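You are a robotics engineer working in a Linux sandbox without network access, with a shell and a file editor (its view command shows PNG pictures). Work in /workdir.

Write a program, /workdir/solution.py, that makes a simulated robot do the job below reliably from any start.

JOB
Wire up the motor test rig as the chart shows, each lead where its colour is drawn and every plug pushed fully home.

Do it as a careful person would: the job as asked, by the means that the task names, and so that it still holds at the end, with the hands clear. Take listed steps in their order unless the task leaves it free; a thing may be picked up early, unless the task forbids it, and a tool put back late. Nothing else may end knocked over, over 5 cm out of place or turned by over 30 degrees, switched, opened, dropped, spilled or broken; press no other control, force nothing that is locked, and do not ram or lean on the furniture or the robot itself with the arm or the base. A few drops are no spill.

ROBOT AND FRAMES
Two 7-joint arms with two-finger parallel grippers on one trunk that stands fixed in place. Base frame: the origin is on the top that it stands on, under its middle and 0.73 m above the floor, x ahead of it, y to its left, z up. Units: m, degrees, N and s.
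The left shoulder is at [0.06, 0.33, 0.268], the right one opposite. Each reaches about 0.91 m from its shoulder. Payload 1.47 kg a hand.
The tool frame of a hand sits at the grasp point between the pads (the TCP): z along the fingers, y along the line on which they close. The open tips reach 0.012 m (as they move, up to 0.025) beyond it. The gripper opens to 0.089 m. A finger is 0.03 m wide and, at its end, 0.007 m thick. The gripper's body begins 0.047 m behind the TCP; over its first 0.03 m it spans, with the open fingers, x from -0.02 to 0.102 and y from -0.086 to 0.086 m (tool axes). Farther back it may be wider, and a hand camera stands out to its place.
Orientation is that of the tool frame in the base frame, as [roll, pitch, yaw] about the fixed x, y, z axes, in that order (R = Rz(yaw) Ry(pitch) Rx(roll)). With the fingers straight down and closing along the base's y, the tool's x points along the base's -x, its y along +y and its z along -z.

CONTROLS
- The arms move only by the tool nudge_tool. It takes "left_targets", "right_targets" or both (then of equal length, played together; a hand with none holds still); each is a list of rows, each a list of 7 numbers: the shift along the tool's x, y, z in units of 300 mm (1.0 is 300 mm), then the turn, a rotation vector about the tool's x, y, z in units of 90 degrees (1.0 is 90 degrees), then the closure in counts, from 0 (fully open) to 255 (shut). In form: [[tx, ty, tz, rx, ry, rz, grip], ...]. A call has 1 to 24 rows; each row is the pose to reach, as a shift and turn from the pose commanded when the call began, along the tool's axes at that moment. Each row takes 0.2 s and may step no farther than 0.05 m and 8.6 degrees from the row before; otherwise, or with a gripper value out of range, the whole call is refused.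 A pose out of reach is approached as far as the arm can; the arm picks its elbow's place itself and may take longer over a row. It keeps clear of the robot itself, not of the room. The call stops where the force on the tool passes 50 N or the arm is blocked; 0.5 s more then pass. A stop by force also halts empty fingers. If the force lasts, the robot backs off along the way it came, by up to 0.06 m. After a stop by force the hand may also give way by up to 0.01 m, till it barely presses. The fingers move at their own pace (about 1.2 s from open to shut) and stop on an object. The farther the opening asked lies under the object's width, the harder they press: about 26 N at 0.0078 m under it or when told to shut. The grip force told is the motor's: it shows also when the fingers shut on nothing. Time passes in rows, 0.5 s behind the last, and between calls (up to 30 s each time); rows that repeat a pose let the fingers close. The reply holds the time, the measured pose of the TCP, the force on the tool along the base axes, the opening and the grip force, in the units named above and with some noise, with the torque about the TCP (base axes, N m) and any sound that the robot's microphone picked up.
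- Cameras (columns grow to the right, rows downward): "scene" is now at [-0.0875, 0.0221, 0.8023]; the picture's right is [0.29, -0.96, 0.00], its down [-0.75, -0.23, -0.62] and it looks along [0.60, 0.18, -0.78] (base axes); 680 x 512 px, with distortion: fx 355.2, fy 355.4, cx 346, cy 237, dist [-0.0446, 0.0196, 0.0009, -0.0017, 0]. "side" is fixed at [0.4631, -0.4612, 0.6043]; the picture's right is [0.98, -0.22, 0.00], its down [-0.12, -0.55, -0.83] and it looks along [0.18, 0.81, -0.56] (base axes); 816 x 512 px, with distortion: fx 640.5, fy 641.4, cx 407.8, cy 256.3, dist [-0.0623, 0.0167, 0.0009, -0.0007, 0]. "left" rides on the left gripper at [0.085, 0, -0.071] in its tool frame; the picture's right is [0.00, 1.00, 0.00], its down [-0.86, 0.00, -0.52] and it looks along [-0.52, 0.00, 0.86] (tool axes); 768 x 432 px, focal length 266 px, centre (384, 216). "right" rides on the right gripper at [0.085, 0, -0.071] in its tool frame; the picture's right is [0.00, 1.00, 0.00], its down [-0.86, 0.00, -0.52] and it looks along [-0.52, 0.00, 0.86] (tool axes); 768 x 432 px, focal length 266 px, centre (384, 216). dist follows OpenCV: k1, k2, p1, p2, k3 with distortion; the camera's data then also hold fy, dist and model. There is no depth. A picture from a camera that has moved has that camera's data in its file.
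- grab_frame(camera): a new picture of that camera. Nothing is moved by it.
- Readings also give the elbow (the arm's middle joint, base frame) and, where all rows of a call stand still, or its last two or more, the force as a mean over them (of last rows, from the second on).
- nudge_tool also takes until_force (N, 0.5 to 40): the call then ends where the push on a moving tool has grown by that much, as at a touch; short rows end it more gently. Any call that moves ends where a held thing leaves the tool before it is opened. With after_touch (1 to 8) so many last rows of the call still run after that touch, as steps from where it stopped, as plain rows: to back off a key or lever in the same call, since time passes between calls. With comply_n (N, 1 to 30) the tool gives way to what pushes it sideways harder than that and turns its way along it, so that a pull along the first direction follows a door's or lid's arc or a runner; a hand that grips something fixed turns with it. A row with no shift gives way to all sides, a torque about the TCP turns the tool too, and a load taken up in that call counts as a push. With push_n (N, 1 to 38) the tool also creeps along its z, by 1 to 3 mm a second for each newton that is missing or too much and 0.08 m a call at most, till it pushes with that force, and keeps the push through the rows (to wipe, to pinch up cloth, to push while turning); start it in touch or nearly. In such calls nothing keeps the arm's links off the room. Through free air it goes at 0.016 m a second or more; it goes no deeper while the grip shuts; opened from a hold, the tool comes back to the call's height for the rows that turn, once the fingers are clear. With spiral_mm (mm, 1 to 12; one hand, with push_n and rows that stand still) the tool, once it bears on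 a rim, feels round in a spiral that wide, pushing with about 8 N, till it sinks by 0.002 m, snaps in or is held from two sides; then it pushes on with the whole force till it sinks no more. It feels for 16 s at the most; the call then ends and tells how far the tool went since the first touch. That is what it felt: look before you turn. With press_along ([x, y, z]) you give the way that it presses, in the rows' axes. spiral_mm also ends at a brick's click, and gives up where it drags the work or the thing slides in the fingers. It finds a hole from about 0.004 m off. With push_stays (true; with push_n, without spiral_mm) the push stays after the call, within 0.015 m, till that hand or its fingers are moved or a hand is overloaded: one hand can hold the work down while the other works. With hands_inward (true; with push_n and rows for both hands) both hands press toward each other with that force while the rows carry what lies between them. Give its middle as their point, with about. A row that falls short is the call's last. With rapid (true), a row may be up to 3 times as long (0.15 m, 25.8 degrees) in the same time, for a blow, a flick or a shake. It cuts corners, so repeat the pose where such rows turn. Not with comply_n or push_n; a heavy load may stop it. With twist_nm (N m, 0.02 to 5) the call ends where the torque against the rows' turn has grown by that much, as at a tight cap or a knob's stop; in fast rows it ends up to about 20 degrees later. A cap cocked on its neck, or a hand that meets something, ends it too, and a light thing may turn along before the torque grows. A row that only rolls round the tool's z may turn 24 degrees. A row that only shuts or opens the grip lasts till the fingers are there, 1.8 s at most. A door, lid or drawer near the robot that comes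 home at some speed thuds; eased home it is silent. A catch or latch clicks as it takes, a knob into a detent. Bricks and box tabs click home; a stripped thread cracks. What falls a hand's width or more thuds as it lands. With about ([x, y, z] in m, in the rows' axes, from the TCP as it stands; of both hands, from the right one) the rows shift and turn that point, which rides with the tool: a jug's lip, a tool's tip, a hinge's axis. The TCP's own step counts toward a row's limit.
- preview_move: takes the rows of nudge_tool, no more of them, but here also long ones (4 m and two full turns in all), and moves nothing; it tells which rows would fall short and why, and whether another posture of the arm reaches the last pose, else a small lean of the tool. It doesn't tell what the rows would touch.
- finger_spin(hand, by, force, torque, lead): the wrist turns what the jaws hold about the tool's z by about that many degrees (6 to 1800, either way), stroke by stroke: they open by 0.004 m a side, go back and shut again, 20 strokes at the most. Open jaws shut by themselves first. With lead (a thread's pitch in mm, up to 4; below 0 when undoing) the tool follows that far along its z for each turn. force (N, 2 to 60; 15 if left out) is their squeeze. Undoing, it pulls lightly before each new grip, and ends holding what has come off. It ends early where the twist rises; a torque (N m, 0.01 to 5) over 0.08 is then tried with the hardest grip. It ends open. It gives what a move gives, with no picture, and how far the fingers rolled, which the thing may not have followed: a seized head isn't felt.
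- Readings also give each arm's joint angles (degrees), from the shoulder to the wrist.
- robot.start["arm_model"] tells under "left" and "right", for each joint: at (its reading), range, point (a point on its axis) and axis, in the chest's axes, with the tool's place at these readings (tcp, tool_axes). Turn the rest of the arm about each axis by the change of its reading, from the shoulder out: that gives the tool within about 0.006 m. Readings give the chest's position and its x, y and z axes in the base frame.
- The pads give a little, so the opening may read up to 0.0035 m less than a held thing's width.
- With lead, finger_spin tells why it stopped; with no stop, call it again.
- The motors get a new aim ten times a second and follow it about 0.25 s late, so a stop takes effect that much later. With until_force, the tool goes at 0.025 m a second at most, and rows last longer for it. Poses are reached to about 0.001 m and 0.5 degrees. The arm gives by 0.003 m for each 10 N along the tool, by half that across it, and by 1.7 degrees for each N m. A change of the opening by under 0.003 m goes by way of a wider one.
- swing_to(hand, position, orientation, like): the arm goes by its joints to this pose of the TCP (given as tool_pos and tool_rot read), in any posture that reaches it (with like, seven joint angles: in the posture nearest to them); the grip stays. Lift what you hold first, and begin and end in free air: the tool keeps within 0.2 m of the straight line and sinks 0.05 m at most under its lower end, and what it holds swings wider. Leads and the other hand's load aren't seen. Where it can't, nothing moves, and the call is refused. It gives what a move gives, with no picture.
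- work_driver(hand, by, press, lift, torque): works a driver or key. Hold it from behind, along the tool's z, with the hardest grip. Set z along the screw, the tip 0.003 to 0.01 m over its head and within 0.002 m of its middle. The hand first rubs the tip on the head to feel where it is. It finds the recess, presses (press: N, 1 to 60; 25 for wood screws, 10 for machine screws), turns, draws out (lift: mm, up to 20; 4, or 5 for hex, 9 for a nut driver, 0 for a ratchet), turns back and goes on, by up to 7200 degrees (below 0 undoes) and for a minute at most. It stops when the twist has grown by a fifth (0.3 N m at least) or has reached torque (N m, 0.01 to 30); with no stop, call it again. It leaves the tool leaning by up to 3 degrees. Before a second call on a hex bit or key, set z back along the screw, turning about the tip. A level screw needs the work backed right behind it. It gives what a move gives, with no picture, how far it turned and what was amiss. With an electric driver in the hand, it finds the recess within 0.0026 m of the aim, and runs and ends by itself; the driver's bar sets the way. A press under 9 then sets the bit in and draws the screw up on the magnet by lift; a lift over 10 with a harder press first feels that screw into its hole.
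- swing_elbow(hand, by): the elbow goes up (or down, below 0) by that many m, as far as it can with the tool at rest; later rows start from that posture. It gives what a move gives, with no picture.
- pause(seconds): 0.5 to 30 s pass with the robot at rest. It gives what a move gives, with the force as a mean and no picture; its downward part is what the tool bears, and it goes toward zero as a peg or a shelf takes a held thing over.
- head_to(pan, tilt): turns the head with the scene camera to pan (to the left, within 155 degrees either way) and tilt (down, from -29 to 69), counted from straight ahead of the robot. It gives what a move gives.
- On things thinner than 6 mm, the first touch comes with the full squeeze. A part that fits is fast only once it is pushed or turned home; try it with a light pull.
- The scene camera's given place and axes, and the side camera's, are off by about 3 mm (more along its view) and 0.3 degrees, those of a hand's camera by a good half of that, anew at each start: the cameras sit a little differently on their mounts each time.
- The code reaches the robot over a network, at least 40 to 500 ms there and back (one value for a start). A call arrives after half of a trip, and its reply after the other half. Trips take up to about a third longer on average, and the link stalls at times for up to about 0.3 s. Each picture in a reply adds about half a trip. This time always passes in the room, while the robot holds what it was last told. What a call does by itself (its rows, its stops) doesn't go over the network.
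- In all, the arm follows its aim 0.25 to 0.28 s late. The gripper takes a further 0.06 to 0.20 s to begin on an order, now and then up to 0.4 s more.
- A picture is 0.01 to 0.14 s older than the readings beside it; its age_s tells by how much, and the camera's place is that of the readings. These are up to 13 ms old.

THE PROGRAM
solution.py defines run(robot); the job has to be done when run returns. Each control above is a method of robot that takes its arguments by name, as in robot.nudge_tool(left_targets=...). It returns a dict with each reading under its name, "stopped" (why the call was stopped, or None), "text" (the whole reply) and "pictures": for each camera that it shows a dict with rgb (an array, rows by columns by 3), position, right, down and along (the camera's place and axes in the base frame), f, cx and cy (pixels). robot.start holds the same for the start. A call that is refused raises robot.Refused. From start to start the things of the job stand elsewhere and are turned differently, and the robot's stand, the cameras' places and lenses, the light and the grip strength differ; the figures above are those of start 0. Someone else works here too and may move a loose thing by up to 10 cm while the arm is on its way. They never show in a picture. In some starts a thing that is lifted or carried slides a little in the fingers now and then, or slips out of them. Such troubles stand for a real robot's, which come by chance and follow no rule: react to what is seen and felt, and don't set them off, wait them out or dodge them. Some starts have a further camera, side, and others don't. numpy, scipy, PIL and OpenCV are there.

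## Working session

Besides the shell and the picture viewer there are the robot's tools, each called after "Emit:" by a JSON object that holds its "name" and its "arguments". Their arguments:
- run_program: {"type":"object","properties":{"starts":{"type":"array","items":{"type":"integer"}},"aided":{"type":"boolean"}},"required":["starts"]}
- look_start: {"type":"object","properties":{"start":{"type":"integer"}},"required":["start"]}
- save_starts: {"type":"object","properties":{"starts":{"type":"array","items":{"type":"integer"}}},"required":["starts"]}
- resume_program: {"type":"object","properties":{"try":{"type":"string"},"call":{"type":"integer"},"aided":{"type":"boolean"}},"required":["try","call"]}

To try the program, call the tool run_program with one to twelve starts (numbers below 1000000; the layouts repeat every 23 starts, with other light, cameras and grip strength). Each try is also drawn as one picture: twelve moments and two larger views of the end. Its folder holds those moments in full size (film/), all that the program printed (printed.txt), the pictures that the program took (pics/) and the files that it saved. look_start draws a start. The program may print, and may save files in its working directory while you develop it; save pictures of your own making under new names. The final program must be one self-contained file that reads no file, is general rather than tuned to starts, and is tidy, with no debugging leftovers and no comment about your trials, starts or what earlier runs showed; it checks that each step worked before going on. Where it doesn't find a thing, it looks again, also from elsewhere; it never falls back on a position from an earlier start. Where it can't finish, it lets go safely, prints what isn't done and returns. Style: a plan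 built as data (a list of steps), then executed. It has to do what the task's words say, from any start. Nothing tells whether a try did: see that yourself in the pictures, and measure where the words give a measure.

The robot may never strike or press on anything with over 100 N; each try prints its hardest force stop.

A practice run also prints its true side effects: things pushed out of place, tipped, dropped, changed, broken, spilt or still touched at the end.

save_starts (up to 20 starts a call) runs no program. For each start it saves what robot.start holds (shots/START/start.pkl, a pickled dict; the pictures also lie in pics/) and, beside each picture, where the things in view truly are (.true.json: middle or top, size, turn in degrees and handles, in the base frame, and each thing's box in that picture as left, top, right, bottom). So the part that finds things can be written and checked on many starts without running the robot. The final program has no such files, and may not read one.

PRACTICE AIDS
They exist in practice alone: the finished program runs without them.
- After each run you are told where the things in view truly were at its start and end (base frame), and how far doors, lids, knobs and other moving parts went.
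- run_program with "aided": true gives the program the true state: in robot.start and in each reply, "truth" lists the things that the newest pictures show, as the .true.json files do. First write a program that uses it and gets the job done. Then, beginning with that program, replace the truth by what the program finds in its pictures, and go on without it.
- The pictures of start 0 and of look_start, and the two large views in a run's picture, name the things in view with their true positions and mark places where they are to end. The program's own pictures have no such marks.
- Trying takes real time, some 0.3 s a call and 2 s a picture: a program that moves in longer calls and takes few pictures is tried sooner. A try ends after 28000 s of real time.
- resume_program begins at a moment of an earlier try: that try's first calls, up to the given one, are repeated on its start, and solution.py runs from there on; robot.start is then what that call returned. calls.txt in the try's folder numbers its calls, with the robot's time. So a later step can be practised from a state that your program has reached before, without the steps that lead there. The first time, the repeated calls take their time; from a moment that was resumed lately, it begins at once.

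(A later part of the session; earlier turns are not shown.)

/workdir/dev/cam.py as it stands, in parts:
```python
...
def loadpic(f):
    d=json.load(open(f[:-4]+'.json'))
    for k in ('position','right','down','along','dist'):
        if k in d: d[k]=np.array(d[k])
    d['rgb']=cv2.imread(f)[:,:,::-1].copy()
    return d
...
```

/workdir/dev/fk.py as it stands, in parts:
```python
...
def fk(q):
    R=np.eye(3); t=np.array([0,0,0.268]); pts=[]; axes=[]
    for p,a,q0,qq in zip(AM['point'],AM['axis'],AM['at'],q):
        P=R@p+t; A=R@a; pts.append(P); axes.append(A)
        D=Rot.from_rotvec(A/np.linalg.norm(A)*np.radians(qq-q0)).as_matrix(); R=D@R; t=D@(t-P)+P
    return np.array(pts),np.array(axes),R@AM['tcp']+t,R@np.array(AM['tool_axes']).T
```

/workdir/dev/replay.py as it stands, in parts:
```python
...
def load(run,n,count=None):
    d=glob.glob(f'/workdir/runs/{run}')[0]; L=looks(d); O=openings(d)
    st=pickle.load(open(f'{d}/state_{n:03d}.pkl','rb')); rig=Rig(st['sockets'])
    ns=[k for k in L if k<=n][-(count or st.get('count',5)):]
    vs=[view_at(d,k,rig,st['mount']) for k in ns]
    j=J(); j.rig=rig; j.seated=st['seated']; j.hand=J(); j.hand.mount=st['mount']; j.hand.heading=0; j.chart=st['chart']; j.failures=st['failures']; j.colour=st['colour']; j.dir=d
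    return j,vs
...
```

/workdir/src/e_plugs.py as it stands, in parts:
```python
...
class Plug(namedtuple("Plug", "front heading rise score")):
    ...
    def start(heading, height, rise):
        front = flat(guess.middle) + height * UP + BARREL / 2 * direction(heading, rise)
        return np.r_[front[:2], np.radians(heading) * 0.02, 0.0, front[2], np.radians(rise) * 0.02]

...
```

```bash
cd /workdir && cat src/g_job.py && cat dev/fk.py && cat dev/x_body.py && ls runs/033_start62/pics runs/033_start0/pics
```

```text
# ---------------------------------------------------------------- the job

# Where the hand stands to look for the rig: place, heading, lean.
SEARCH_VIEWS = (((0.52, 0.26, 0.28), 135, -10), ((0.47, 0.22, 0.26), 135, -5), ((0.57, 0.29, 0.28), 135, -5),
                ((0.50, 0.24, 0.29), 115, -5), ((0.50, 0.24, 0.29), 155, -5))
# Where it stands to look at the rig: along the row, out from it, height, turn from facing it, lean.
SOCKET_VIEWS = ((0.06, 0.055, 0.14, 0, 25), (0.14, 0.035, 0.135, 40, 0), (0.0, 0.045, 0.135, -35, 0),
                (-0.14, 0.055, 0.14, 0, 25), (-0.10, 0.045, 0.135, 35, 0), (-0.22, 0.035, 0.135, -40, 0))
CHART_VIEWS = ((-0.04, -0.015, 0.2, 0, 50), (-0.09, -0.015, 0.2, 0, 50), (0.02, -0.015, 0.2, 0, 50),
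               (-0.04, -0.04, 0.21, 0, 50), (-0.04, 0.02, 0.22, 0, 45))
SURVEY_VIEWS = ((0.08, 0.12, CRUISE_HEIGHT, 0, -15), (0.16, 0.01, CRUISE_HEIGHT, 0, -25),
                (0.0, 0.01, CRUISE_HEIGHT, 0, -25), (-0.16, 0.01, CRUISE_HEIGHT, 0, -25),
                (-0.08, 0.12, CRUISE_HEIGHT, 0, -15))
# Added to the survey while a plug can't be found.
FURTHER_VIEWS = ((-0.23, 0.11, CRUISE_HEIGHT, 0, -15), (-0.15, 0.18, CRUISE_HEIGHT, 0, -15),
                 (0.0, 0.18, CRUISE_HEIGHT, 0, -15), (0.19, 0.08, CRUISE_HEIGHT, 0, -20))


class Job:
    """What is known so far, and the things that the plan's steps do."""

    def __init__(self, robot):
        self.hand, self.idle_hand = Hand(robot, "left"), Hand(robot, "right")
        self.rig, self.chart = None, None
        # The sockets whose plugs have snapped in, and those of them that no look has found undone.
        self.snapped, self.seated = set(), set()
        self.checked, self.plug_missing = False, False
        # Holds that didn't get a plug into its socket.
        self.failures = []

    # -- looking

    def look(self):
        view = self.hand.look()
        if self.rig:
            view.solids = [self.rig.solid(block) for block in self.rig.blocks]
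        return view

    def look_from(self, position, heading, lean):
        self.hand.reach(position, wrist_heading(position, heading), lean)
        self.hand.mind_elbow()
        return self.look()

    def looks(self, rig, stands):
        self.let_go()
        self.hand.grip = OPEN
        return [self.look_from(rig.point(along, out, height), rig.facing + turn, lean)
                for along, out, height, turn, lean in stands]

    def survey(self):
        """Look over the leads.  A plug counts as seated where it has snapped in and is seen to be there."""
        stands = SURVEY_VIEWS + FURTHER_VIEWS if self.plug_missing else SURVEY_VIEWS
        survey = Survey(self.rig, self.looks(self.rig, stands), self.chart)
        self.seated = {socket for socket, gap in survey.gaps.items() if socket in self.snapped and gap < 0.0035}
        self.checked = True
        if self.seated != self.snapped: log("DOUBT", self.snapped - self.seated, survey.gaps)  #DEV
        return survey

    def open_sockets(self, colour):
        return [k for k, drawn in enumerate(self.chart) if drawn == colour and k not in self.seated]

    # -- the plan's steps; each tells whether its goal is reached

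    def make_room(self):
        self.idle_hand.reach(np.array([0.42, -0.22, 0.33]), self.idle_hand.heading)
        self.hand.reach(np.array([0.47, 0.36, 0.31]), 330.0)
        self.hand.reach(np.array([0.50, 0.30, 0.30]), 230.0)
        return True

    def find_sockets(self, stands):
        position, heading, lean = next(stands)
        rough = find_rig(self.look_from(np.array(position), heading, lean))
        if rough:
            self.rig, self.hand.mount = measure_sockets(rough, self.looks(rough, SOCKET_VIEWS))
            log("rig", self.rig.middle, self.rig.facing, self.hand.mount * 1000)  #DEV
        return self.rig is not None

    def read_chart(self, stands):
        self.chart = read_chart(*self.looks(self.rig, [next(stands)]), self.rig)
        log("chart", self.chart and "".join(colour[0] for colour in self.chart))  #DEV
        return self.chart is not None

    def wire(self, colour):
        """Do the next thing for one lead, if anything is left to do."""
        if self.open_sockets(colour):
            survey = self.survey()
            sockets = self.open_sockets(colour)
            started = [socket for socket in sockets if socket in survey.gaps]
            self.checked = not sockets
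            if started:
                log("PRESS", started[0], round(survey.gaps[started[0]], 3))  #DEV
                self.press_in(started[0], survey.gaps[started[0]])
            elif sockets:
                self.fetch_plug(survey, colour, sockets)
        return not self.open_sockets(colour)

    def check_plugs(self):
        if not self.checked:
            survey = self.survey()  #DEV
            log_survey(self, survey, "all", [])  #DEV
            return len(self.seated) == len(self.chart)  #DEV
            self.survey()
        return len(self.seated) == len(self.chart)

    def stand_clear(self):
        self.let_go()
        if self.rig:
            place = self.rig.point(0.0, 0.12, 0.22)
            self.hand.reach(place, wrist_heading(place, self.rig.facing))
        return True

    # -- handling the leads

    def fetch_plug(self, survey, colour, sockets):
        """Plug one end of a lead in, or else lay a plug where it can be taken.

        The plug nearer to the boxes goes first, as the other one's cable would come to lie
        over it, and it goes to the socket that leaves the lead untwisted.
        """
        plugs = [plug for plug in survey.plugs(colour, len(sockets)) if plug.score > 0.55]
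        plugs.sort(key=lambda plug: plug.middle @ self.rig.out)
        self.plug_missing = len(plugs) < len(sockets)
        holds = [plugging_hold(survey, colour, plug, self.failures) for plug in plugs]
        log_survey(self, survey, colour, holds)  #DEV
        for hold in holds:
            if hold.cost < 1:
                on_left = any(np.cross(hold.plug.axis, plug.middle - hold.plug.middle)[2] > 0 for plug in plugs)
                self.plug_in(survey, colour, hold, sockets[-1] if on_left else sockets[0])
                return
        anchor = next((socket for socket in self.seated if self.chart[socket] == colour), None)
        if anchor is None and not plugs:
            raise Trouble("neither of its plugs is in sight")
        tether = None if anchor is None else self.rig.behind_plug(anchor)
        drags = [best_drag(survey, colour, plug, tether, self.failures) for plug in plugs]
        if anchor is not None and all(drag.cost > 50 for drag in drags):
            drags = [best_drag(survey, colour, survey.cable_end(colour, anchor), tether, self.failures)]
        drag = cheapest(drags)
        log_drag(self, survey, colour, drag)  #DEV
        if drag.cost > 50:
            raise Trouble("the fingers can't get at it")
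        self.drag(survey, colour, drag)

    def drag(self, survey, colour, drag):
        """Take a lead by its plug or its cable and lay it down at a clearer place."""
        hand, hold = self.hand, drag.hold
        view = self.hover(hold)
        spot = hold.point - (FINGERTIP - 0.004) * hand_axis(hold.heading, hold.roll)
        across = spread(spot, hold.heading, np.c_[np.zeros(9), np.linspace(-0.004, 0.004, 9)])
        if view.sample(view.colours[colour], across).max() < 0.4:
            raise Trouble("the lead isn't where it was")
        self.grasp(hold)
        self.lift(survey, colour, hold)
        hand.move(flat(drag.point) + hand.aim[2] * UP, drag.heading, step=0.015, until_force=4)
        if hand.stopped: log("drag stopped")  #DEV
        self.let_go()

    def plug_in(self, survey, colour, hold, socket):
        """Check that a plug still lies there, carry it to its socket and push it home."""
        hand, rig = self.hand, self.rig
        view = self.hover(hold)
        plug = fit_plug(survey.views_of(hold.plug.middle) + [view], colour, hold.plug)
        barrel = plug.front - np.outer(np.linspace(0.002, BARREL, 13), plug.axis)
        seen = view.sample(view.colours[colour], barrel).mean()
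        log("refit", show(rig, plug), round(seen, 2), against_truth(plug, colour))  #DEV
        if seen < 0.5 or np.linalg.norm(plug.front - hold.plug.front) > 0.004:
            raise Trouble("the plug isn't where it was")
        hold = hold._replace(plug=plug, point=hold.point + plug.front - hold.plug.front,
                             heading=hold.heading + wrapped(plug.heading - hold.plug.heading))
        self.grasp(hold)
        in_fingers = tool_axes(hold.heading, 0.0, hold.roll).inv().apply(plug.front - hand.position) * [1, 0, 1]
        target = rig.sockets[socket] - tool_axes(rig.facing, -plug.rise).apply(in_fingers)
        self.lift(survey, colour, hold)
        along, out, height = rig.local(hand.aim)
        if out < 0.065:
            hand.reach(rig.point(along, 0.07, height), hand.heading, step=0.02, until_force=5)
        facing = wrist_heading(target, rig.facing)
        hand.reach(rig.point(rig.local(target)[0], 0.07, CARRY_HEIGHT), facing, step=0.02, until_force=6)
        hand.look(); log("in hand", in_hand(hand, colour), "believed", in_fingers * 1000)  #DEV
        hand.reach(target + (PIN + 0.008) * rig.out, facing, -plug.rise, within=0.0008, step=0.02, until_force=6)
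        hand.shift(-(PIN + 0.010) * rig.out, until_force=5)
        log("first push", rig.local(hand.position) - rig.local(target), hand.snapped)  #DEV
        self.check_hold(hold, "the plug slipped out of the fingers")
        if not hand.snapped and (hand.position - target) @ rig.out > PIN - 0.005:
            hand.feel_for_hole()
            log("SPIRAL", np.round((rig.local(hand.position) - rig.local(target)) * 1000, 1), hand.snapped)  #DEV
        hand.push_plug(15)
        self.end_push(socket, may_stay=(hand.position - target) @ rig.out < PIN / 2)
        self.failures.pop()

    def press_in(self, socket, gap):
        """Take hold of a plug that sticks out of its socket, and push it home."""
        rig = self.rig
        plug = Plug(rig.sockets[socket] + max(gap, 0.0) * rig.out, rig.facing, 0.0, 1.0)
        point = plug.front + 0.024 * rig.out + (FINGERTIP - RADIUS) * UP
        hold = Hold(plug, 0.024, point, wrist_heading(point, rig.facing), 0, BARREL_GAP, 0.0)
        self.hover(hold)
        self.grasp(hold)
        self.hand.push_plug(20)
        self.end_push(socket, may_stay=False)

    def end_push(self, socket, may_stay):
        """Let go of a plug that has snapped home or may stay for a fresh hold; draw any other back over the table."""
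        hand, rig = self.hand, self.rig
        log("SEATED" if hand.snapped else "no snap", socket, f"{hand.force @ rig.out:.0f}N")  #DEV
        if hand.snapped:
            self.snapped.add(socket)
            self.seated.add(socket)
        elif not may_stay:
            hand.shift(hand.position + 0.025 * rig.out - hand.aim)
            hand.move(within_reach(hand.aim + 0.07 * rig.out, CARRY_HEIGHT), hand.heading, step=0.02, until_force=5)
            raise Trouble("the plug didn't snap home")
        hand.shift(0.8 * (hand.position - hand.aim))
        hand.open_to(BARREL_GAP)
        hand.shift(hand.position + 0.005 * rig.out - hand.aim, step=0.02)
        self.let_go()

    def hover(self, hold):
        """Go over a hold with the fingers open just enough; gives the view from there."""
        hand, over = self.hand, hold.point + (CARRY_HEIGHT - FINGERTIP) * hand_axis(hold.heading, hold.roll)
        self.failures.append(hold.point)
        hand.open_to(hold.gap)
        hand.reach(within_reach(over, CRUISE_HEIGHT), hold.heading)
        hand.mind_elbow()
        hand.reach(over, hold.heading, roll=hold.roll, within=0.0015)
        return self.look()

    def grasp(self, hold):
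        """From over a hold, feel the way down and shut the fingers."""
        hand, upward = self.hand, hand_axis(hold.heading, hold.roll)
        if hand.move(hold.point + 0.003 * upward, hold.heading, roll=hold.roll, step=0.02, until_force=3):
            hand.shift(-0.0045 * upward, step=0.001, until_force=2.5)
        if hand.position[2] > hold.point[2] + 0.0028:
            raise Trouble("something lies under the fingers")
        hand.set_grip(SHUT)
        log("gripped", round((hand.position[2] - hold.point[2]) * 1000, 1), hand.opening)  #DEV
        self.check_hold(hold, "the fingers didn't close on what they should")

    def lift(self, survey, colour, hold):
        """Lift what is held; a plug that lies under a cable is drawn out backwards first."""
        hand, upward = self.hand, hand_axis(hold.heading, hold.roll)
        back = -0.03 * direction(hold.plug.heading)
        plug_line = hold.plug.front + np.outer(np.linspace(-BARREL, PIN, 15), hold.plug.axis)
        covers = np.maximum(merged(survey.raised, colour), survey.high[colour] * (hold.plug.middle[2] < 0.015))
        if survey.sample(covers, plug_line).max() > 0.55 \
                and not barred(survey, hold.point + back, hold.heading, hold.gap, hold.roll):
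            hand.shift(0.002 * upward)
            hand.shift(back, until_force=4)
        if not hand.shift((CARRY_HEIGHT - FINGERTIP) * upward, step=0.015, until_force=5):
            raise Trouble("the lead is caught")
        self.check_hold(hold, "the lead slipped out of the fingers")

    def check_hold(self, hold, complaint):
        low, high = (0.0095, 0.0128) if hold.gap == BARREL_GAP else (0.0008, 0.0075)
        if not low < self.hand.opening < high:
            raise Trouble(complaint)

    def let_go(self):
        """Lay down what the fingers hold, open them, and rise clear of everything."""
        hand = self.hand
        if hand.grip == SHUT:
            if hand.opening > 0.0008 and hand.position[2] > FINGERTIP + 0.006:
                hand.shift((FINGERTIP + 0.002 - hand.aim[2]) * UP, step=0.02, until_force=3)
            hand.open_to(np.clip(hand.opening + 0.007, CABLE_GAP, 0.03))
        if hand.position[2] < CARRY_HEIGHT:
            hand.shift((CARRY_HEIGHT - hand.position[2]) * hand_axis(hand.heading, hand.roll), step=0.02)
        if hand.position[2] < CRUISE_HEIGHT - 0.015:
            hand.reach(within_reach(hand.aim, CRUISE_HEIGHT), hand.heading)
            hand.mind_elbow()


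# ---------------------------------------------------------------- the plan

Step = namedtuple("Step", "goal action tries vital", defaults=(1, False))


def make_plan(job):
    """The steps in their order.  Later rounds take up only what a check has found undone."""
    plan = [Step("make room for the left hand", job.make_room, 2),
            Step("find the sockets", partial(job.find_sockets, iter(SEARCH_VIEWS)), len(SEARCH_VIEWS), True),
            Step("read the chart", partial(job.read_chart, iter(CHART_VIEWS)), len(CHART_VIEWS), True)]
    for _ in range(3):
        plan += [Step(f"wire the {colour} lead", partial(job.wire, colour), 7)
                 for colour in ("green", "yellow", "black", "red")]
        plan.append(Step("see all plugs sit in their sockets", job.check_plugs, 2))
    return plan + [Step("take the hand clear", job.stand_clear, 2)]


def carry_out(step, job, robot):
    """Try a step until its goal is reached; after any trouble the hand lets go safely."""
    for _ in range(step.tries):
        try:
            if step.action():
                return True
        except (Trouble, ValueError, robot.Refused) as trouble:
            print(f"Trying to {step.goal}: {trouble}.")
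            log("TROUBLE", trouble)  #DEV
            with suppress(Trouble, robot.Refused):
                job.let_go()
    return False


def run(robot):
    job = Job(robot)
    reached = {}
    for step in make_plan(job):
        reached[step.goal] = carry_out(step, job, robot)
        if step.vital and not reached[step.goal]:
            print("No lead is wired.")
            break
    undone = [goal for goal, done in reached.items() if not done]
    print("Not done: " + "; ".join(undone) + "." if undone else "All eight plugs are home, as the chart shows.")
import numpy as np,pickle
from scipy.spatial.transform import Rotation as Rot
AM=pickle.load(open('/workdir/shots/0/start.pkl','rb'))['arm_model']['left']
def fk(q):
    R=np.eye(3); t=np.array([0,0,0.268]); pts=[]; axes=[]
    for p,a,q0,qq in zip(AM['point'],AM['axis'],AM['at'],q):
        P=R@p+t; A=R@a; pts.append(P); axes.append(A)
        D=Rot.from_rotvec(A/np.linalg.norm(A)*np.radians(qq-q0)).as_matrix(); R=D@R; t=D@(t-P)+P
    return np.array(pts),np.array(axes),R@AM['tcp']+t,R@np.array(AM['tool_axes']).T
import sys
head=''.join(open(f).read() for f in sorted(__import__('glob').glob('/workdir/src/?_*.py')))
tail=open('/workdir/dev/devtail.py').read()
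open('/workdir/solution.py','w').write(head+tail+open(sys.argv[1]).read())
runs/033_start0/pics:
000_left.json
000_left.png
000_right.json
000_right.png
000_scene.json
000_scene.png
000_side.json
000_side.png
020_scene.json
020_scene.png
021_side.json
021_side.png

runs/033_start62/pics:
000_left.json
000_left.png
000_right.json
000_right.png
000_scene.json
000_scene.png
000_side.json
000_side.png
017_scene.json
017_scene.png
018_side.json
018_side.png
```

View /workdir/runs/033_start62/pics/017_scene.png

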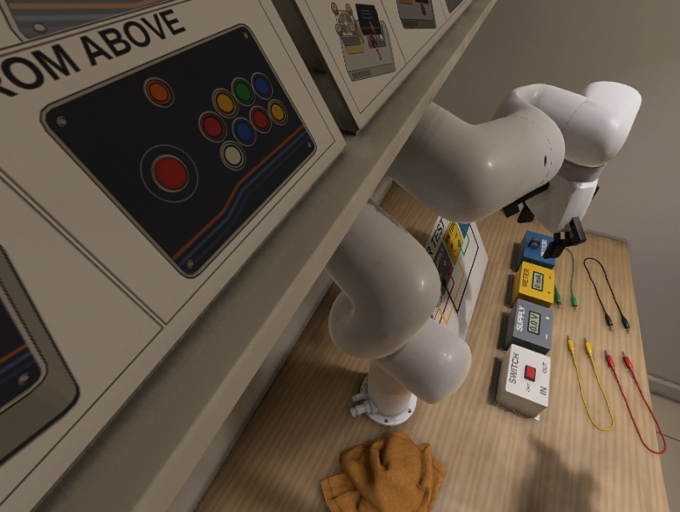

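View /workdir/runs/033_start62/pics/018_side.png

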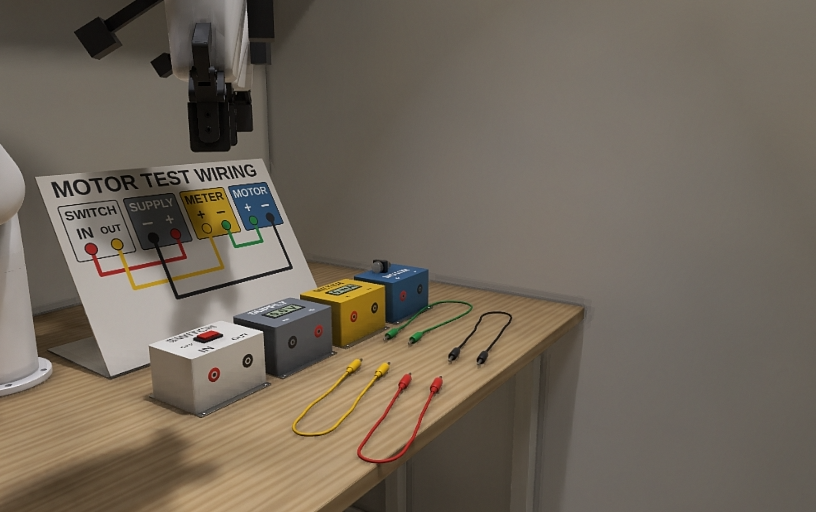

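View /workdir/runs/033_start0/pics/020_scene.png

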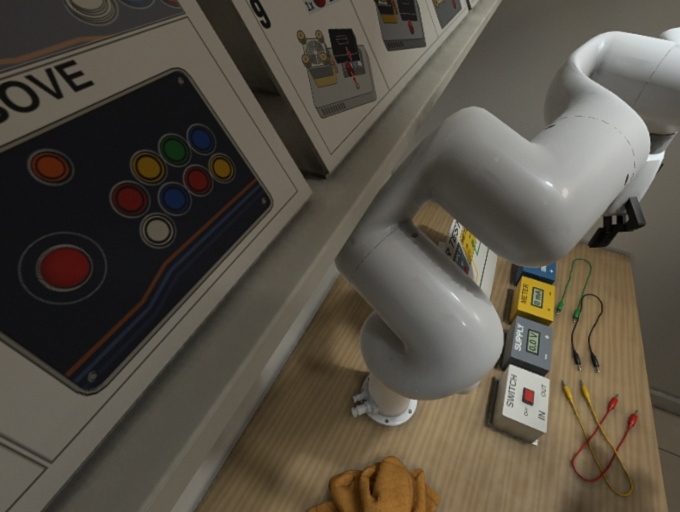

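```bash
cd /workdir && cat dev/cam.py | head -60; cat runs/033_start0/pics/020_scene.json; tail -5 runs/033_start0/calls.txt; tail -5 runs/033_start62/calls.txt; cat runs/033_start0/printed.txt | tail -8;  cat runs/033_start62/printed.txt | tail -8; cat dev/t_starts.py; python3 -c "
import pickle,pprint
s=pickle.load(open('shots/0/start.pkl','rb'))
pprint.pprint(s['arm_model']['left']); print([k for k in s])"
```

```text
import json,cv2,numpy as np
def loadpic(f):
    d=json.load(open(f[:-4]+'.json'))
    for k in ('position','right','down','along','dist'):
        if k in d: d[k]=np.array(d[k])
    d['rgb']=cv2.imread(f)[:,:,::-1].copy()
    return d
def ray(c,u,v):
    d=c['along']+c['right']*(u-c['cx'])/c['f']+c['down']*(v-c['cy'])/c['f']; return d/np.linalg.norm(d)
def proj(c,P):
    d=np.asarray(P)-c['position']; z=d@c['along']
    return np.stack([c['cx']+c['f']*(d@c['right'])/z,c['cy']+c['f']*(d@c['down'])/z],-1)
def tri(obs):
    A=np.zeros((3,3));b=np.zeros(3)
    for c,u,v in obs:
        d=ray(c,u,v); M=np.eye(3)-np.outer(d,d); A+=M; b+=M@c['position']
    P=np.linalg.solve(A,b)
    return P,[np.round(proj(c,P)-[u,v],1).tolist() for c,u,v in obs]
def onz(c,u,v,z):
    d=ray(c,u,v); return c['position']+d*(z-c['position'][2])/d[2]
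def ray(c,u,v):
    if 'dist' in c:
        K=np.array([[c['f'],0,c['cx']],[0,c['fy'],c['cy']],[0,0,1]])
        x,y=cv2.undistortPoints(np.array([[[u,v]]],float),K,c['dist'])[0,0]
    else: x,y=(u-c['cx'])/c['f'],(v-c['cy'])/c['f']
    d=c['along']+c['right']*x+c['down']*y; return d/np.linalg.norm(d)
{"position": [-0.1321, 0.0764, 0.8112], "right": [0.9395, -0.3427, -0.0001], "down": [-0.2419, -0.6631, -0.7084], "along": [0.2427, 0.6655, -0.7058], "f": 355.2, "cx": 346.0, "cy": 237.0, "fy": 355.4, "dist": [-0.0446, 0.0196, 0.0009, -0.0017, 0], "model": "radial", "age_s": 0.031}15 15.6 s nudge_tool
16 17.3 s head_to
17 17.4 s grab_frame
18 17.6 s grab_frame
19 19.1 s nudge_tool
12 15.2 s nudge_tool
13 17.2 s head_to
14 17.6 s grab_frame
15 18.2 s grab_frame
16 19.8 s nudge_tool
5 [0.3786 0.348  0.3547] [-51.5, -38.7, 32.4, 123.3, 19.6, 90.8, 150.1] []
10 [0.3831 0.3464 0.3881] [-50.8, -36.0, 31.3, 116.6, 17.9, 94.9, 147.1] []
15 [0.3872 0.3438 0.4203] [-50.1, -32.7, 30.6, 109.4, 16.3, 99.1, 143.9] ['the left forearm leant on something, up to 5 N']
5 [0.353  0.4097 0.3441] [-29.5, -34.7, 10.0, 128.4, 5.7, 85.9, 153.5] []
10 [0.3772 0.3992 0.337 ] [-27.9, -30.8, 11.6, 126.8, 6.0, 83.4, 151.3] []
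12 [0.3833 0.3973 0.3343] [-27.6, -29.8, 11.9, 126.5, 5.9, 82.7, 150.4] ['the left forearm leant on something, up to 46 N', 'stopped in row 2 (left hand): the arm was blocked (forearm on something outside); the commanded pose is now the measured one']
import pickle,glob,numpy as np,sys
np.set_printoptions(suppress=True,linewidth=200)
for f in sorted(glob.glob('/workdir/shots/*/start.pkl'),key=lambda f:int(f.split('/')[-2])):
    s=pickle.load(open(f,'rb')); n=int(f.split('/')[-2])
    if len(sys.argv)>1 and n<int(sys.argv[1]): continue
    r=lambda k,m=1:' '.join(str(int(round(x*m))) for x in s[k])
    print(n,n%23,'L',r('left_tool_pos',1000),'|',r('left_tool_rot'),'|',r('left_joint angles'),'| E',r('left_elbow',1000),'  R',r('right_tool_pos',1000))
{'at': [-52.06, -41.26, 33.93, 129.81, 21.68, 86.48, 153.38],
 'axis': [[0.0, 0.0, -1.0],
          [-0.7886, 0.6149, 0.0],
          [0.4055, 0.5201, -0.7517],
          [-0.3964, 0.8411, 0.3681],
          [-0.8924, -0.4472, 0.0609],
          [-0.4481, 0.894, -0.0007],
          [-0.0008, 0.0004, 1.0]],
 'point': [[0.06, 0.33, 0.0],
           [0.06, 0.33, 0.0],
           [-0.0588, 0.1776, 0.2203],
           [-0.0156, 0.1854, 0.249],
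           [0.3068, 0.315, 0.3001],
           [0.3068, 0.315, 0.3001],
           [0.3748, 0.349, 0.2031]],
 'range': [[-175.0, 175.0],
           [-116.0, 118.0],
           [-175.0, 175.0],
           [-3.0, 181.0],
           [-175.0, 175.0],
           [-95.0, 178.0],
           [-175.0, 175.0]],
 'slides': [False, False, False, False, False, False, False],
 'tcp': [0.3749, 0.3489, 0.0533],
 'tool_axes': [[-1.0, -0.0001, -0.0008],
               [-0.0001, 1.0, -0.0004],
               [0.0008, -0.0004, -1.0]]}
['stopped', 'text', 'time', 'left_tool_pos', 'left_tool_rot', 'left_wrist_force', 'left_wrist_torque', 'left_opening', 'left_gripper_force', 'left_joint angles', 'left_elbow', 'right_tool_pos', 'right_tool_rot', 'right_wrist_force', 'right_wrist_torque', 'right_opening', 'right_gripper_force', 'right_joint angles', 'right_elbow', 'chest position', 'chest axes', 'head pan, tilt', 'pictures', 'arm_model']
```

```bash
cd /workdir && cat > dev/t_arm.py <<'EOF'
import sys; sys.path.insert(0,'/workdir/dev')
import numpy as np,cv2
from fk import fk
from cam import loadpic
def projd(c,P):
    R=np.array([c['right'],c['down'],c['along']]); d=(np.atleast_2d(P)-c['position'])@R.T
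    K=np.array([[c['f'],0,c['cx']],[0,c.get('fy',c['f']),c['cy']],[0,0,1]])
    uv,_=cv2.projectPoints(d,np.zeros(3),np.zeros(3),K,np.array(c.get('dist',np.zeros(5)),float))
    return uv[:,0]
def sphere(img,c,P,r,col,k):
    d=P-c['position']; D=np.linalg.norm(d); d/=D
    a=np.cross(d,[0.1,0.2,1]); a/=np.linalg.norm(a); b=np.cross(d,a)
    t=np.linspace(0,2*np.pi,40)
    pts=P-d*r*r/D+r*np.sqrt(1-r*r/D/D)*(np.outer(np.cos(t),a)+np.outer(np.sin(t),b))
    cv2.polylines(img,[np.int32(projd(c,pts)*k)],True,col,1,cv2.LINE_AA)
def frames(q):
    P,A,tcp,R=fk(q)
    E=P[3]; f=-A[4]; s=A[3]; o=np.cross(f,s)
    if o@(P[4]-E)<0: o=-o
    return P,A,E,f,o,s
if __name__=='__main__':
    out=[]
    for fn,q in (('runs/033_start0/pics/020_scene.png',[-50.1,-32.7,30.6,109.4,16.3,99.1,143.9]),('runs/033_start62/pics/017_scene.png',[-27.6,-29.8,11.9,126.5,5.9,82.7,150.4])):
        c=loadpic(fn); k=2
        img=cv2.resize(c['rgb'][:,:,::-1],None,fx=k,fy=k,interpolation=cv2.INTER_CUBIC); img=cv2.convertScaleAbs(img,alpha=1.4)
        P,A,E,f,o,s=frames(q)
        print((P[4]-E)@np.array([f,o,s]).T)
        for (a,b,d,r,col) in eval(sys.argv[1]):
            sphere(img,c,E+a*f+b*o+d*s,r,col,k)
        u=np.linspace(0,0.8,30); n=-0.204
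        edge=np.c_[(u+n)/2**.5,(u-n)/2**.5,np.full(30,0.67)]
        cv2.polylines(img,[np.int32(projd(c,edge)*k)],False,(0,255,255),1)
        out.append(img[0:800,500:1300])
    cv2.imwrite('view/a.jpg',np.hstack(out))
EOF
python3 dev/t_arm.py "[(0,0,0.06,0.04,(0,0,255)),(0.075,0.0775,0.06,0.03,(0,255,0)),(0.075,0.0775,0,0.045,(255,0,0)),(0,0,-0.03,0.045,(255,0,255)),(0.17,0.0775,0,0.045,(255,255,0))]"
```

```text
[3.42554890e-01 7.75560115e-02 1.71100000e-05]
[3.42554890e-01 7.75560115e-02 1.71100000e-05]
```

View /workdir/view/a.jpg

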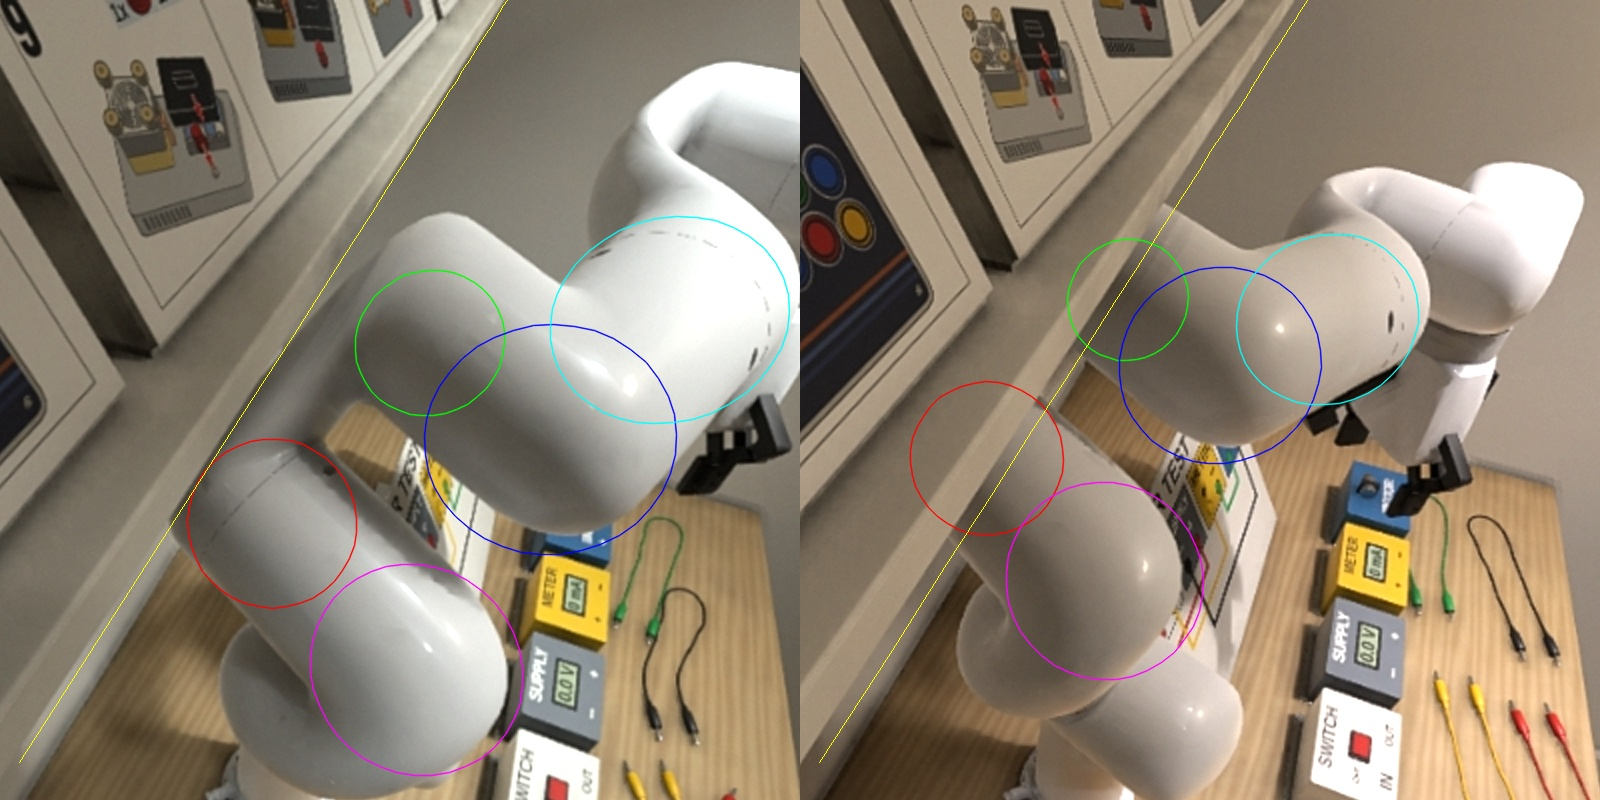

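```bash
cd /workdir && cat > dev/t_arm2.py <<'EOF'
import sys; sys.path.insert(0,'/workdir/dev')
import numpy as np,pickle,glob
from t_arm import frames
np.set_printoptions(suppress=True,precision=3,linewidth=200)
S=[(0,0,0.065,0.04),(0.09,0.0775,0.07,0.035),(0.085,0.0775,0,0.043),(0,0,-0.02,0.045),(0.17,0.0775,0,0.04)]
def pts(q):
    q=list(q)+[0]*(7-len(q))
    P,A,E,f,o,s=frames(q)
    C=np.array([E+a*f+b*o+d*s for a,b,d,r in S]); r=np.array([x[3] for x in S])
    return np.c_[(C[:,0]+C[:,1])/2**.5,(C[:,0]-C[:,1])/2**.5,C[:,2]],r
def dist(q,n0=-0.204,z0=0.665):
    U,r=pts(q); dn=U[:,1]-n0; dz=z0-U[:,2]
    d=np.where((dn>0)&(dz>0),np.hypot(dn,dz),np.maximum(dn,dz))-r
    return d,U
for name,q in [('C62',(-27.6,-29.8,11.9,126.5)),('C0',(-50.1,-32.7,30.6,109.4))]+[('free',q) for q in [(-48.3,-34.5,29,113.7),(-27.9,-30.8,11.6,126.8),(-50.8,-36,31.3,116.6),(3,-20,2,126),(14,-8,-7,120),(23,-21,11,153),(-36,-15,28,117),(-18,-9,23,120),(-32,-38,9,130),(-14.5,-29,5.5,128),(-23,-33.5,7,129)]]:
    d,U=dist(q); print(name,q,d,U[1])
for f in sorted(glob.glob('/workdir/shots/*/start.pkl'),key=lambda f:int(f.split('/')[-2])):
    s=pickle.load(open(f,'rb')); q=s['left_joint angles']; d,U=dist(q); print(f.split('/')[-2],np.round(q),d,U[1],'wall',round(min(U[:,1]-pts(q)[1])+0.448,3))
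EOF
python3 dev/t_arm2.py
```

```text
C62 (-27.6, -29.8, 11.9, 126.5) [0.071 0.01  0.024 0.075 0.062] [ 0.293 -0.22   0.62 ]
C0 (-50.1, -32.7, 30.6, 109.4) [0.068 0.008 0.064 0.103 0.096] [ 0.244 -0.165  0.646]
free (-48.3, -34.5, 29, 113.7) [0.072 0.008 0.062 0.104 0.093] [ 0.239 -0.169  0.64 ]
free (-27.9, -30.8, 11.6, 126.8) [0.072 0.01  0.023 0.076 0.06 ] [ 0.287 -0.223  0.62 ]
free (-50.8, -36, 31.3, 116.6) [0.074 0.019 0.075 0.112 0.104] [ 0.235 -0.159  0.634]
free (3, -20, 2, 126) [0.063 0.02  0.034 0.059 0.1  ] [ 0.363 -0.19   0.612]
free (14, -8, -7, 120) [0.061 0.055 0.077 0.059 0.15 ] [ 0.412 -0.14   0.602]
free (23, -21, 11, 153) [0.061 0.088 0.087 0.061 0.172] [ 0.338 -0.138  0.561]
free (-36, -15, 28, 117) [0.054 0.025 0.065 0.07  0.119] [ 0.364 -0.16   0.625]
free (-18, -9, 23, 120) [0.056 0.059 0.087 0.066 0.157] [ 0.392 -0.13   0.608]
free (-32, -38, 9, 130) [0.088 0.019 0.023 0.091 0.045] [ 0.247 -0.241  0.611]
free (-14.5, -29, 5.5, 128) [0.072 0.015 0.016 0.071 0.059] [ 0.311 -0.232  0.615]
free (-23, -33.5, 7, 129) [0.08  0.016 0.017 0.08  0.048] [ 0.28  -0.242  0.614]
0 [-52. -41.  34. 130.  22.  86. 153.] [0.084 0.045 0.1   0.13  0.128] [ 0.222 -0.147  0.609] wall 0.209
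1 [-58. -57.  29. 147.  24.  87. 138.] [0.134 0.084 0.137 0.187 0.146] [ 0.163 -0.146  0.561] wall 0.231
2 [-50. -21.  21. 130.   8.  70. 147.] [0.057 0.021 0.051 0.077 0.086] [ 0.344 -0.201  0.61 ] wall 0.179
3 [-48. -34.  28. 127.  15.  84. 155.] [0.071 0.02  0.07  0.102 0.101] [ 0.26  -0.171  0.621] wall 0.189
4 [-60. -22.  35. 124.  13.  75. 149.] [0.055 0.023 0.074 0.093 0.106] [ 0.335 -0.166  0.621] wall 0.203
5 [-69. -23.  38. 120.  14.  79. 143.] [0.056 0.021 0.076 0.104 0.098] [ 0.331 -0.163  0.627] wall 0.216
6 [-75. -18.  47. 112.  13.  80. 148.] [0.053 0.023 0.079 0.1   0.105] [ 0.361 -0.156  0.633] wall 0.217
7 [-52. -42.  20. 138.  13.  82. 141.] [0.092 0.034 0.071 0.121 0.089] [ 0.226 -0.193  0.597] wall 0.191
8 [-94. -37.  16. 123.  10.  92.  99.] [0.101 0.015 0.059 0.15  0.022] [ 0.237 -0.175  0.625] wall 0.238
9 [-68. -18.  44. 116.  13.  77. 152.] [0.053 0.03  0.083 0.096 0.117] [ 0.357 -0.152  0.627] wall 0.213
10 [-45. -36.  25. 128.  15.  86. 154.] [0.076 0.017 0.063 0.103 0.093] [ 0.248 -0.182  0.618] wall 0.181
11 [-46. -38.  22. 130.  14.  87. 151.] [0.082 0.017 0.059 0.107 0.083] [ 0.237 -0.191  0.615] wall 0.179
12 [-86. -26.  46. 119.  18.  80. 133.] [0.066 0.035 0.095 0.129 0.103] [ 0.333 -0.146  0.627] wall 0.246
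13 [-59. -37.  24. 128.  14.  87. 140.] [0.079 0.02  0.072 0.12  0.083] [ 0.244 -0.176  0.618] wall 0.21
14 [-49. -39.  26. 130.  16.  85. 151.] [0.081 0.025 0.074 0.114 0.1  ] [ 0.237 -0.174  0.612] wall 0.191
15 [-55. -33.  22. 137.  12.  74. 140.] [0.071 0.027 0.064 0.102 0.089] [ 0.28  -0.194  0.603] wall 0.193
16 [-74. -40.  39. 123.  24.  90. 138.] [0.093 0.065 0.126 0.16  0.133] [ 0.246 -0.116  0.619] wall 0.262
17 [-54. -43.  28. 126.  18.  94. 148.] [0.09  0.029 0.084 0.132 0.101] [ 0.207 -0.163  0.616] wall 0.206
18 [-64. -27.  37. 118.  16.  85. 148.] [0.06  0.026 0.084 0.109 0.107] [ 0.301 -0.152  0.633] wall 0.218
19 [-62. -27.  27. 133.  12.  72. 138.] [0.061 0.024 0.066 0.099 0.091] [ 0.314 -0.187  0.609] wall 0.203
20 [-66. -21.  37. 120.  13.  77. 146.] [0.055 0.02  0.073 0.097 0.1  ] [ 0.341 -0.166  0.625] wall 0.209
21 [-80. -26.  44. 119.  18.  81. 138.] [0.064 0.036 0.096 0.125 0.109] [ 0.322 -0.143  0.628] wall 0.24
22 [-52. -45.  24. 129.  16.  94. 146.] [0.098 0.028 0.078 0.134 0.09 ] [ 0.196 -0.177  0.608] wall 0.199
58 [  59.  -48.  -48.  114.  -34.  100. -165.] [0.17  0.099 0.053 0.118 0.041] [ 0.49  -0.347  0.531] wall 0.017
62 [-31. -38.   8. 130.   5.  88. 156.] [0.088 0.019 0.022 0.091 0.043] [ 0.247 -0.243  0.611] wall 0.13
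1000 [-80. -42.  37. 121.  24.  95. 131.] [0.107 0.072 0.134 0.176 0.129] [ 0.235 -0.108  0.619] wall 0.279
1001 [-49.  -9.  30. 116.   5.  72. 159.] [0.055 0.02  0.059 0.072 0.103] [ 0.402 -0.178  0.616] wall 0.184
1002 [-81. -38.  44. 119.  25.  90. 136.] [0.095 0.074 0.136 0.166 0.14 ] [ 0.267 -0.103  0.623] wall 0.275
1003 [-58. -64.  26. 146.  23.  94. 136.] [0.162 0.098 0.149 0.212 0.148] [ 0.128 -0.146  0.545] wall 0.235
1004 [-46. -37.  29. 130.  17.  83. 156.] [0.076 0.027 0.076 0.107 0.109] [ 0.249 -0.169  0.613] wall 0.187
1005 [-98. -37.  18. 123.  11.  93.  98.] [0.107 0.02  0.066 0.157 0.027] [ 0.241 -0.166  0.625] wall 0.247
1006 [-51. -33.  28. 128.  15.  82. 150.] [0.07  0.021 0.071 0.103 0.099] [ 0.27  -0.173  0.618] wall 0.194
1007 [-52. -51.  27. 126.  21. 100. 150.] [0.112 0.041 0.095 0.153 0.107] [ 0.162 -0.161  0.602] wall 0.205
1008 [-56. -40.  28. 122.  18.  94. 148.] [0.083 0.023 0.08  0.126 0.096] [ 0.221 -0.163  0.624] wall 0.209
1009 [  80.  -65.  -41.  124.  -39.  109. -135.] [0.235 0.156 0.108 0.18  0.083] [ 0.549 -0.295  0.474] wall 0.024
1010 [-75. -17.  47. 117.  13.  75. 147.] [0.053 0.026 0.08  0.098 0.108] [ 0.369 -0.159  0.624] wall 0.215
1011 [-95. -37.  17. 123.  10.  92.  99.] [0.103 0.016 0.061 0.152 0.023] [ 0.238 -0.172  0.625] wall 0.241
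1012 [-53. -43.  21. 130.  14.  91. 143.] [0.094 0.024 0.068 0.126 0.08 ] [ 0.209 -0.187  0.608] wall 0.195
1013 [-62. -20.  34. 123.  12.  74. 147.] [0.055 0.02  0.069 0.091 0.099] [ 0.345 -0.173  0.62 ] wall 0.202
1014 [-59. -22.  27. 129.  10.  71. 143.] [0.057 0.02  0.059 0.087 0.09 ] [ 0.339 -0.19   0.612] wall 0.193
1015 [-56. -39.  34. 126.  20.  88. 150.] [0.079 0.039 0.096 0.128 0.12 ] [ 0.235 -0.146  0.618] wall 0.216
1016 [-57. -55.  25. 130.  21. 101. 143.] [0.13  0.058 0.112 0.176 0.114] [ 0.144 -0.153  0.587] wall 0.222
1017 [-55. -31.  27. 131.  14.  78. 145.] [0.067 0.023 0.071 0.102 0.097] [ 0.285 -0.177  0.614] wall 0.199
```

```bash
cd /workdir && cat dev/devtail.py | head -70; head -30 runs/030_start60/log.txt | cut -c1-260; cat dev/build.py
```

```text
# ---- development logging
import time as _time
np.set_printoptions(suppress=True, precision=4, linewidth=200)
FITS = []
_LOG = open("log.txt", "w")
_STATE = {"n": 0, "truth": None, "rig": None}


def log(*a):
    print(f"[{_STATE['n']}]", *a, file=_LOG, flush=True)


def trace(hand, rows, options):
    _STATE["n"] += 1
    M = np.array([[1, 1, 0], [1, -1, 0], [0, 0, 2 ** .5]]) / 2 ** .5
    r = hand.reading
    extra = [x for x in r["text"].split("\n") if not x.startswith(("left_", "right_", "time", "chest", "head", "stop", "left joints", "right joints", "truth"))]
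    print(f"  .{_STATE['n']} t{r['time']} unz", np.round(M @ hand.position * 1000, 1), f"h{hand.heading:.1f} J", np.round(hand.joints[:4]), "F",
          np.round(M @ r[hand.side + "_wrist_force"], 1), "op", hand.opening, options or "", (hand.stopped or "")[:90], str(extra)[:300] if extra else "", file=_LOG, flush=True)


def trace_look(hand, reply):
    _STATE["n"] += 1
    _STATE["truth"] = reply.get("truth")
    print(f"  .{_STATE['n']} look", file=_LOG, flush=True)


def show(rig, plug):
    a = rig.local(plug.front) * 1000
    return f"({a[0]:.0f},{a[1]:.0f},{a[2]:.1f} h{plug.heading % 360:.0f} r{plug.rise:.1f} s{plug.score:.2f})"


def _true_plugs(colour):
    t = _STATE["truth"] or []
    t = t["things"] if isinstance(t, dict) else t
    return [x for x in t if x["name"] == colour + " test plug"]


def against_truth(plug, colour):
    c = plug.front - 0.010 * plug.axis
    ts = _true_plugs(colour)
    if not ts:
        return None
    t = min(ts, key=lambda x: np.linalg.norm(x["centre"] - c))
    e = (c - t["centre"]) * 1000
    f = direction(plug.heading)
    return f"err ahead {e @ f:.1f} side {e @ np.cross(UP, f):.1f} z {e[2]:.1f} tilt {t['tilt']} {t['foot_top_z']}"


def in_hand(hand, colour):
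    ts = _true_plugs(colour)
    if not ts:
        return None
    t = min(ts, key=lambda x: np.linalg.norm(x["centre"] - hand.position))
    return f"{np.round(hand.axes.inv().apply(t['centre'] - hand.position) * 1000, 1)} tilt {t['tilt']} op {hand.opening}"


def _picture(survey):
    paint = {"red": (60, 60, 255), "yellow": (0, 220, 255), "green": (60, 220, 60), "black": (255, 200, 200)}
    im = np.maximum.reduce([survey.maps[c][..., None] * np.array(paint[c]) for c in COLOURS]).astype(np.uint8).copy()
    for k in range(8):
        cv2.circle(im, tuple(survey.cells(survey.rig.sockets[k]).round().astype(int).tolist()), 4, (255, 255, 255), -1 if k in survey.gaps else 1)
    return im


def _box(im, survey, point, heading, half, colour):
    grid = np.array([[-.016, -half], [.016, -half], [.024, 0], [.016, half], [-.016, half]])
    cv2.polylines(im, [survey.cells(spread(point, np.array(heading), grid)).round().astype(np.int32)], True, colour, 1)
  .1 t2.1 unz [142.1 452.7 330.9] h360.0 J [ 22. -20.  -4. 120.] F [-0.6 -0.3  0.2] op 0.0888   
  .2 t3.9 unz [587.   79.6 309.2] h329.9 J [-81. -33.  60. 116.] F [ 0.6 -0.9  0.5] op 0.0891   
  .3 t7.3 unz [566.  141.1 302. ] h230.0 J [-61. -15.  58. 112.] F [-0.2  0.4 -0.1] op 0.0891   
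  .4 t10.9 unz [552.1 183.  279.5] h135.0 J [-40. -12.  43. 119.] F [-0.4 -0.2 -0.6] op 0.0891   
  .5 t12.0 unz [552.  182.9 279.4] h135.0 J [-40. -12.  43. 119.] F [ 0.1 -1.3 -0.3] op 0.0891 elbow  ['left hand out of reach, approached as far as the arm can: row 1']
  .6 look
  .7 t14.5 unz [680.4 169.1 139.4] h135.1 J [-22.  39.  36.  83.] F [0.4 0.3 0. ] op 0.0891   
  .8 t15.6 unz [680.2 169.5 140.8] h135.1 J [-18.  38.  31.  83.] F [0.4 0.6 0.2] op 0.0891 elbow  ['left hand out of reach, approached as far as the arm can: row 1']
  .9 look
  .10 t18.5 unz [756.2 147.6 136. ] h175.1 J [-33.  30.  28.  95.] F [-0.3  0.3  0.9] op 0.0891   
  .11 t19.8 unz [755.8 148.5 135.5] h175.1 J [-19.  28.  11.  96.] F [ 0.   0.4 -0.7] op 0.0891 elbow  ['left hand out of reach, approached as far as the arm can: row 1']
  .12 look
  .13 t22.9 unz [617.3 160.9 135. ] h100.1 J [-23.  11.  25. 121.] F [ 0.1 -0.8  0.5] op 0.0891   
  .14 t23.9 unz [617.5 160.9 134.9] h100.1 J [-23.  11.  25. 121.] F [0.3 0.6 0.4] op 0.0891 elbow  ['left hand out of reach, approached as far as the arm can: row 1']
  .15 look
  .16 t26.9 unz [475.7 169.7 138.7] h135.0 J [ -4.  15.  28. 114.] F [0.4 0.6 0.3] op 0.0891   
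  .17 t27.9 unz [476.  169.4 138.6] h135.0 J [ -5.  15.  28. 114.] F [ 0.6  0.6 -0.7] op 0.0891 elbow  ['left hand out of reach, approached as far as the arm can: row 1']
  .18 look
  .19 t30.9 unz [517.4 158.6 135.3] h170.1 J [-12.  -1.  23. 135.] F [ 0.  -0.6  0.9] op 0.0891   
  .20 look
  .21 t34.0 unz [397.9 150.3 136.8] h95.0 J [  2. -14.  23. 146.] F [ 0.6 -0.2 -0.8] op 0.0891   
  .22 look
[22] rig [0.5197 0.3568 0.    ] 135.02878242693163 [-1.3831 -0.5039 -0.8138  0.3751  1.7985  0.2399]
  .23 t38.1 unz [580.  100.3 200.6] h135.0 J [-5. 28. 23. 92.] F [-0.  -1.   0.2] op 0.0891   
  .24 look
[24] chart rybryggb
  .25 t44.3 unz [698.3 233.4 144.1] h135.0 J [-29.  26.  29. 105.] F [-0.1 -0.6 -0.1] op 0.0891   
  .26 t45.6 unz [698.2 233.6 144.3] h135.0 J [-14.  23.  12. 105.] F [-0.1  0.6  0. ] op 0.0891 elbow  ['left hand out of reach, approached as far as the arm can: row 1']
  .27 look
  .28 t47.9 unz [779.8 124.5 144.4] h135.1 J [-32.  23.  15. 107.] F [ 0.1 -0.2 -1.3] op 0.0891   
import sys,glob,re
s=''.join(open(f).read() for f in sorted(glob.glob('/workdir/src/?_*.py')))
if 'final' in sys.argv:
    s=''.join(l for l in s.splitlines(True) if not l.rstrip().endswith('#DEV'))
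else:
    s+=open('/workdir/dev/devtail.py').read()
compile(s,'solution.py','exec')
open('/workdir/solution.py','w').write(s)
print(len(s.splitlines()),'lines')
```

Emit:
{"name": "save_starts", "arguments": {"starts": [1018,1019,1020,1021,1022,1023,1024,1025,1026,1027,1028,1029,1030,1031,1032,1033,1034,1035,1036,1037]}}

```text
shots/1018: start.pkl, pics/000_scene.true.json, pics/000_right.true.json, pics/000_left.true.json, pics/000_side.true.json
shots/1019: start.pkl, pics/000_scene.true.json, pics/000_right.true.json, pics/000_left.true.json, pics/000_side.true.json
shots/1020: start.pkl, pics/000_scene.true.json, pics/000_right.true.json, pics/000_left.true.json, pics/000_side.true.json
shots/1021: start.pkl, pics/000_scene.true.json, pics/000_right.true.json, pics/000_left.true.json, pics/000_side.true.json
shots/1022: start.pkl, pics/000_scene.true.json, pics/000_right.true.json, pics/000_left.true.json, pics/000_side.true.json
shots/1023: start.pkl, pics/000_scene.true.json, pics/000_right.true.json, pics/000_left.true.json, pics/000_side.true.json
shots/1024: start.pkl, pics/000_scene.true.json, pics/000_right.true.json, pics/000_left.true.json, pics/000_side.true.json
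shots/1025: start.pkl, pics/000_scene.true.json, pics/000_right.true.json, pics/000_left.true.json, pics/000_side.true.json
shots/1026: start.pkl, pics/000_scene.true.json, pics/000_right.true.json, pics/000_left.true.json, pics/000_side.true.json
shots/1027: start.pkl, pics/000_scene.true.json, pics/000_right.true.json, pics/000_left.true.json, pics/000_side.true.json
shots/1028: start.pkl, pics/000_scene.true.json, pics/000_right.true.json, pics/000_left.true.json, pics/000_side.true.json
shots/1029: start.pkl, pics/000_scene.true.json, pics/000_right.true.json, pics/000_left.true.json, pics/000_side.true.json
shots/1030: start.pkl, pics/000_scene.true.json, pics/000_right.true.json, pics/000_left.true.json, pics/000_side.true.json
shots/1031: start.pkl, pics/000_scene.true.json, pics/000_right.true.json, pics/000_left.true.json, pics/000_side.true.json
shots/1032: start.pkl, pics/000_scene.true.json, pics/000_right.true.json, pics/000_left.true.json, pics/000_side.true.json
shots/1033: start.pkl, pics/000_scene.true.json, pics/000_right.true.json, pics/000_left.true.json, pics/000_side.true.json
shots/1034: start.pkl, pics/000_scene.true.json, pics/000_right.true.json, pics/000_left.true.json, pics/000_side.true.json
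shots/1035: start.pkl, pics/000_scene.true.json, pics/000_right.true.json, pics/000_left.true.json, pics/000_side.true.json
shots/1036: start.pkl, pics/000_scene.true.json, pics/000_right.true.json, pics/000_left.true.json, pics/000_side.true.json
shots/1037: start.pkl, pics/000_scene.true.json, pics/000_right.true.json, pics/000_left.true.json, pics/000_side.true.json
```

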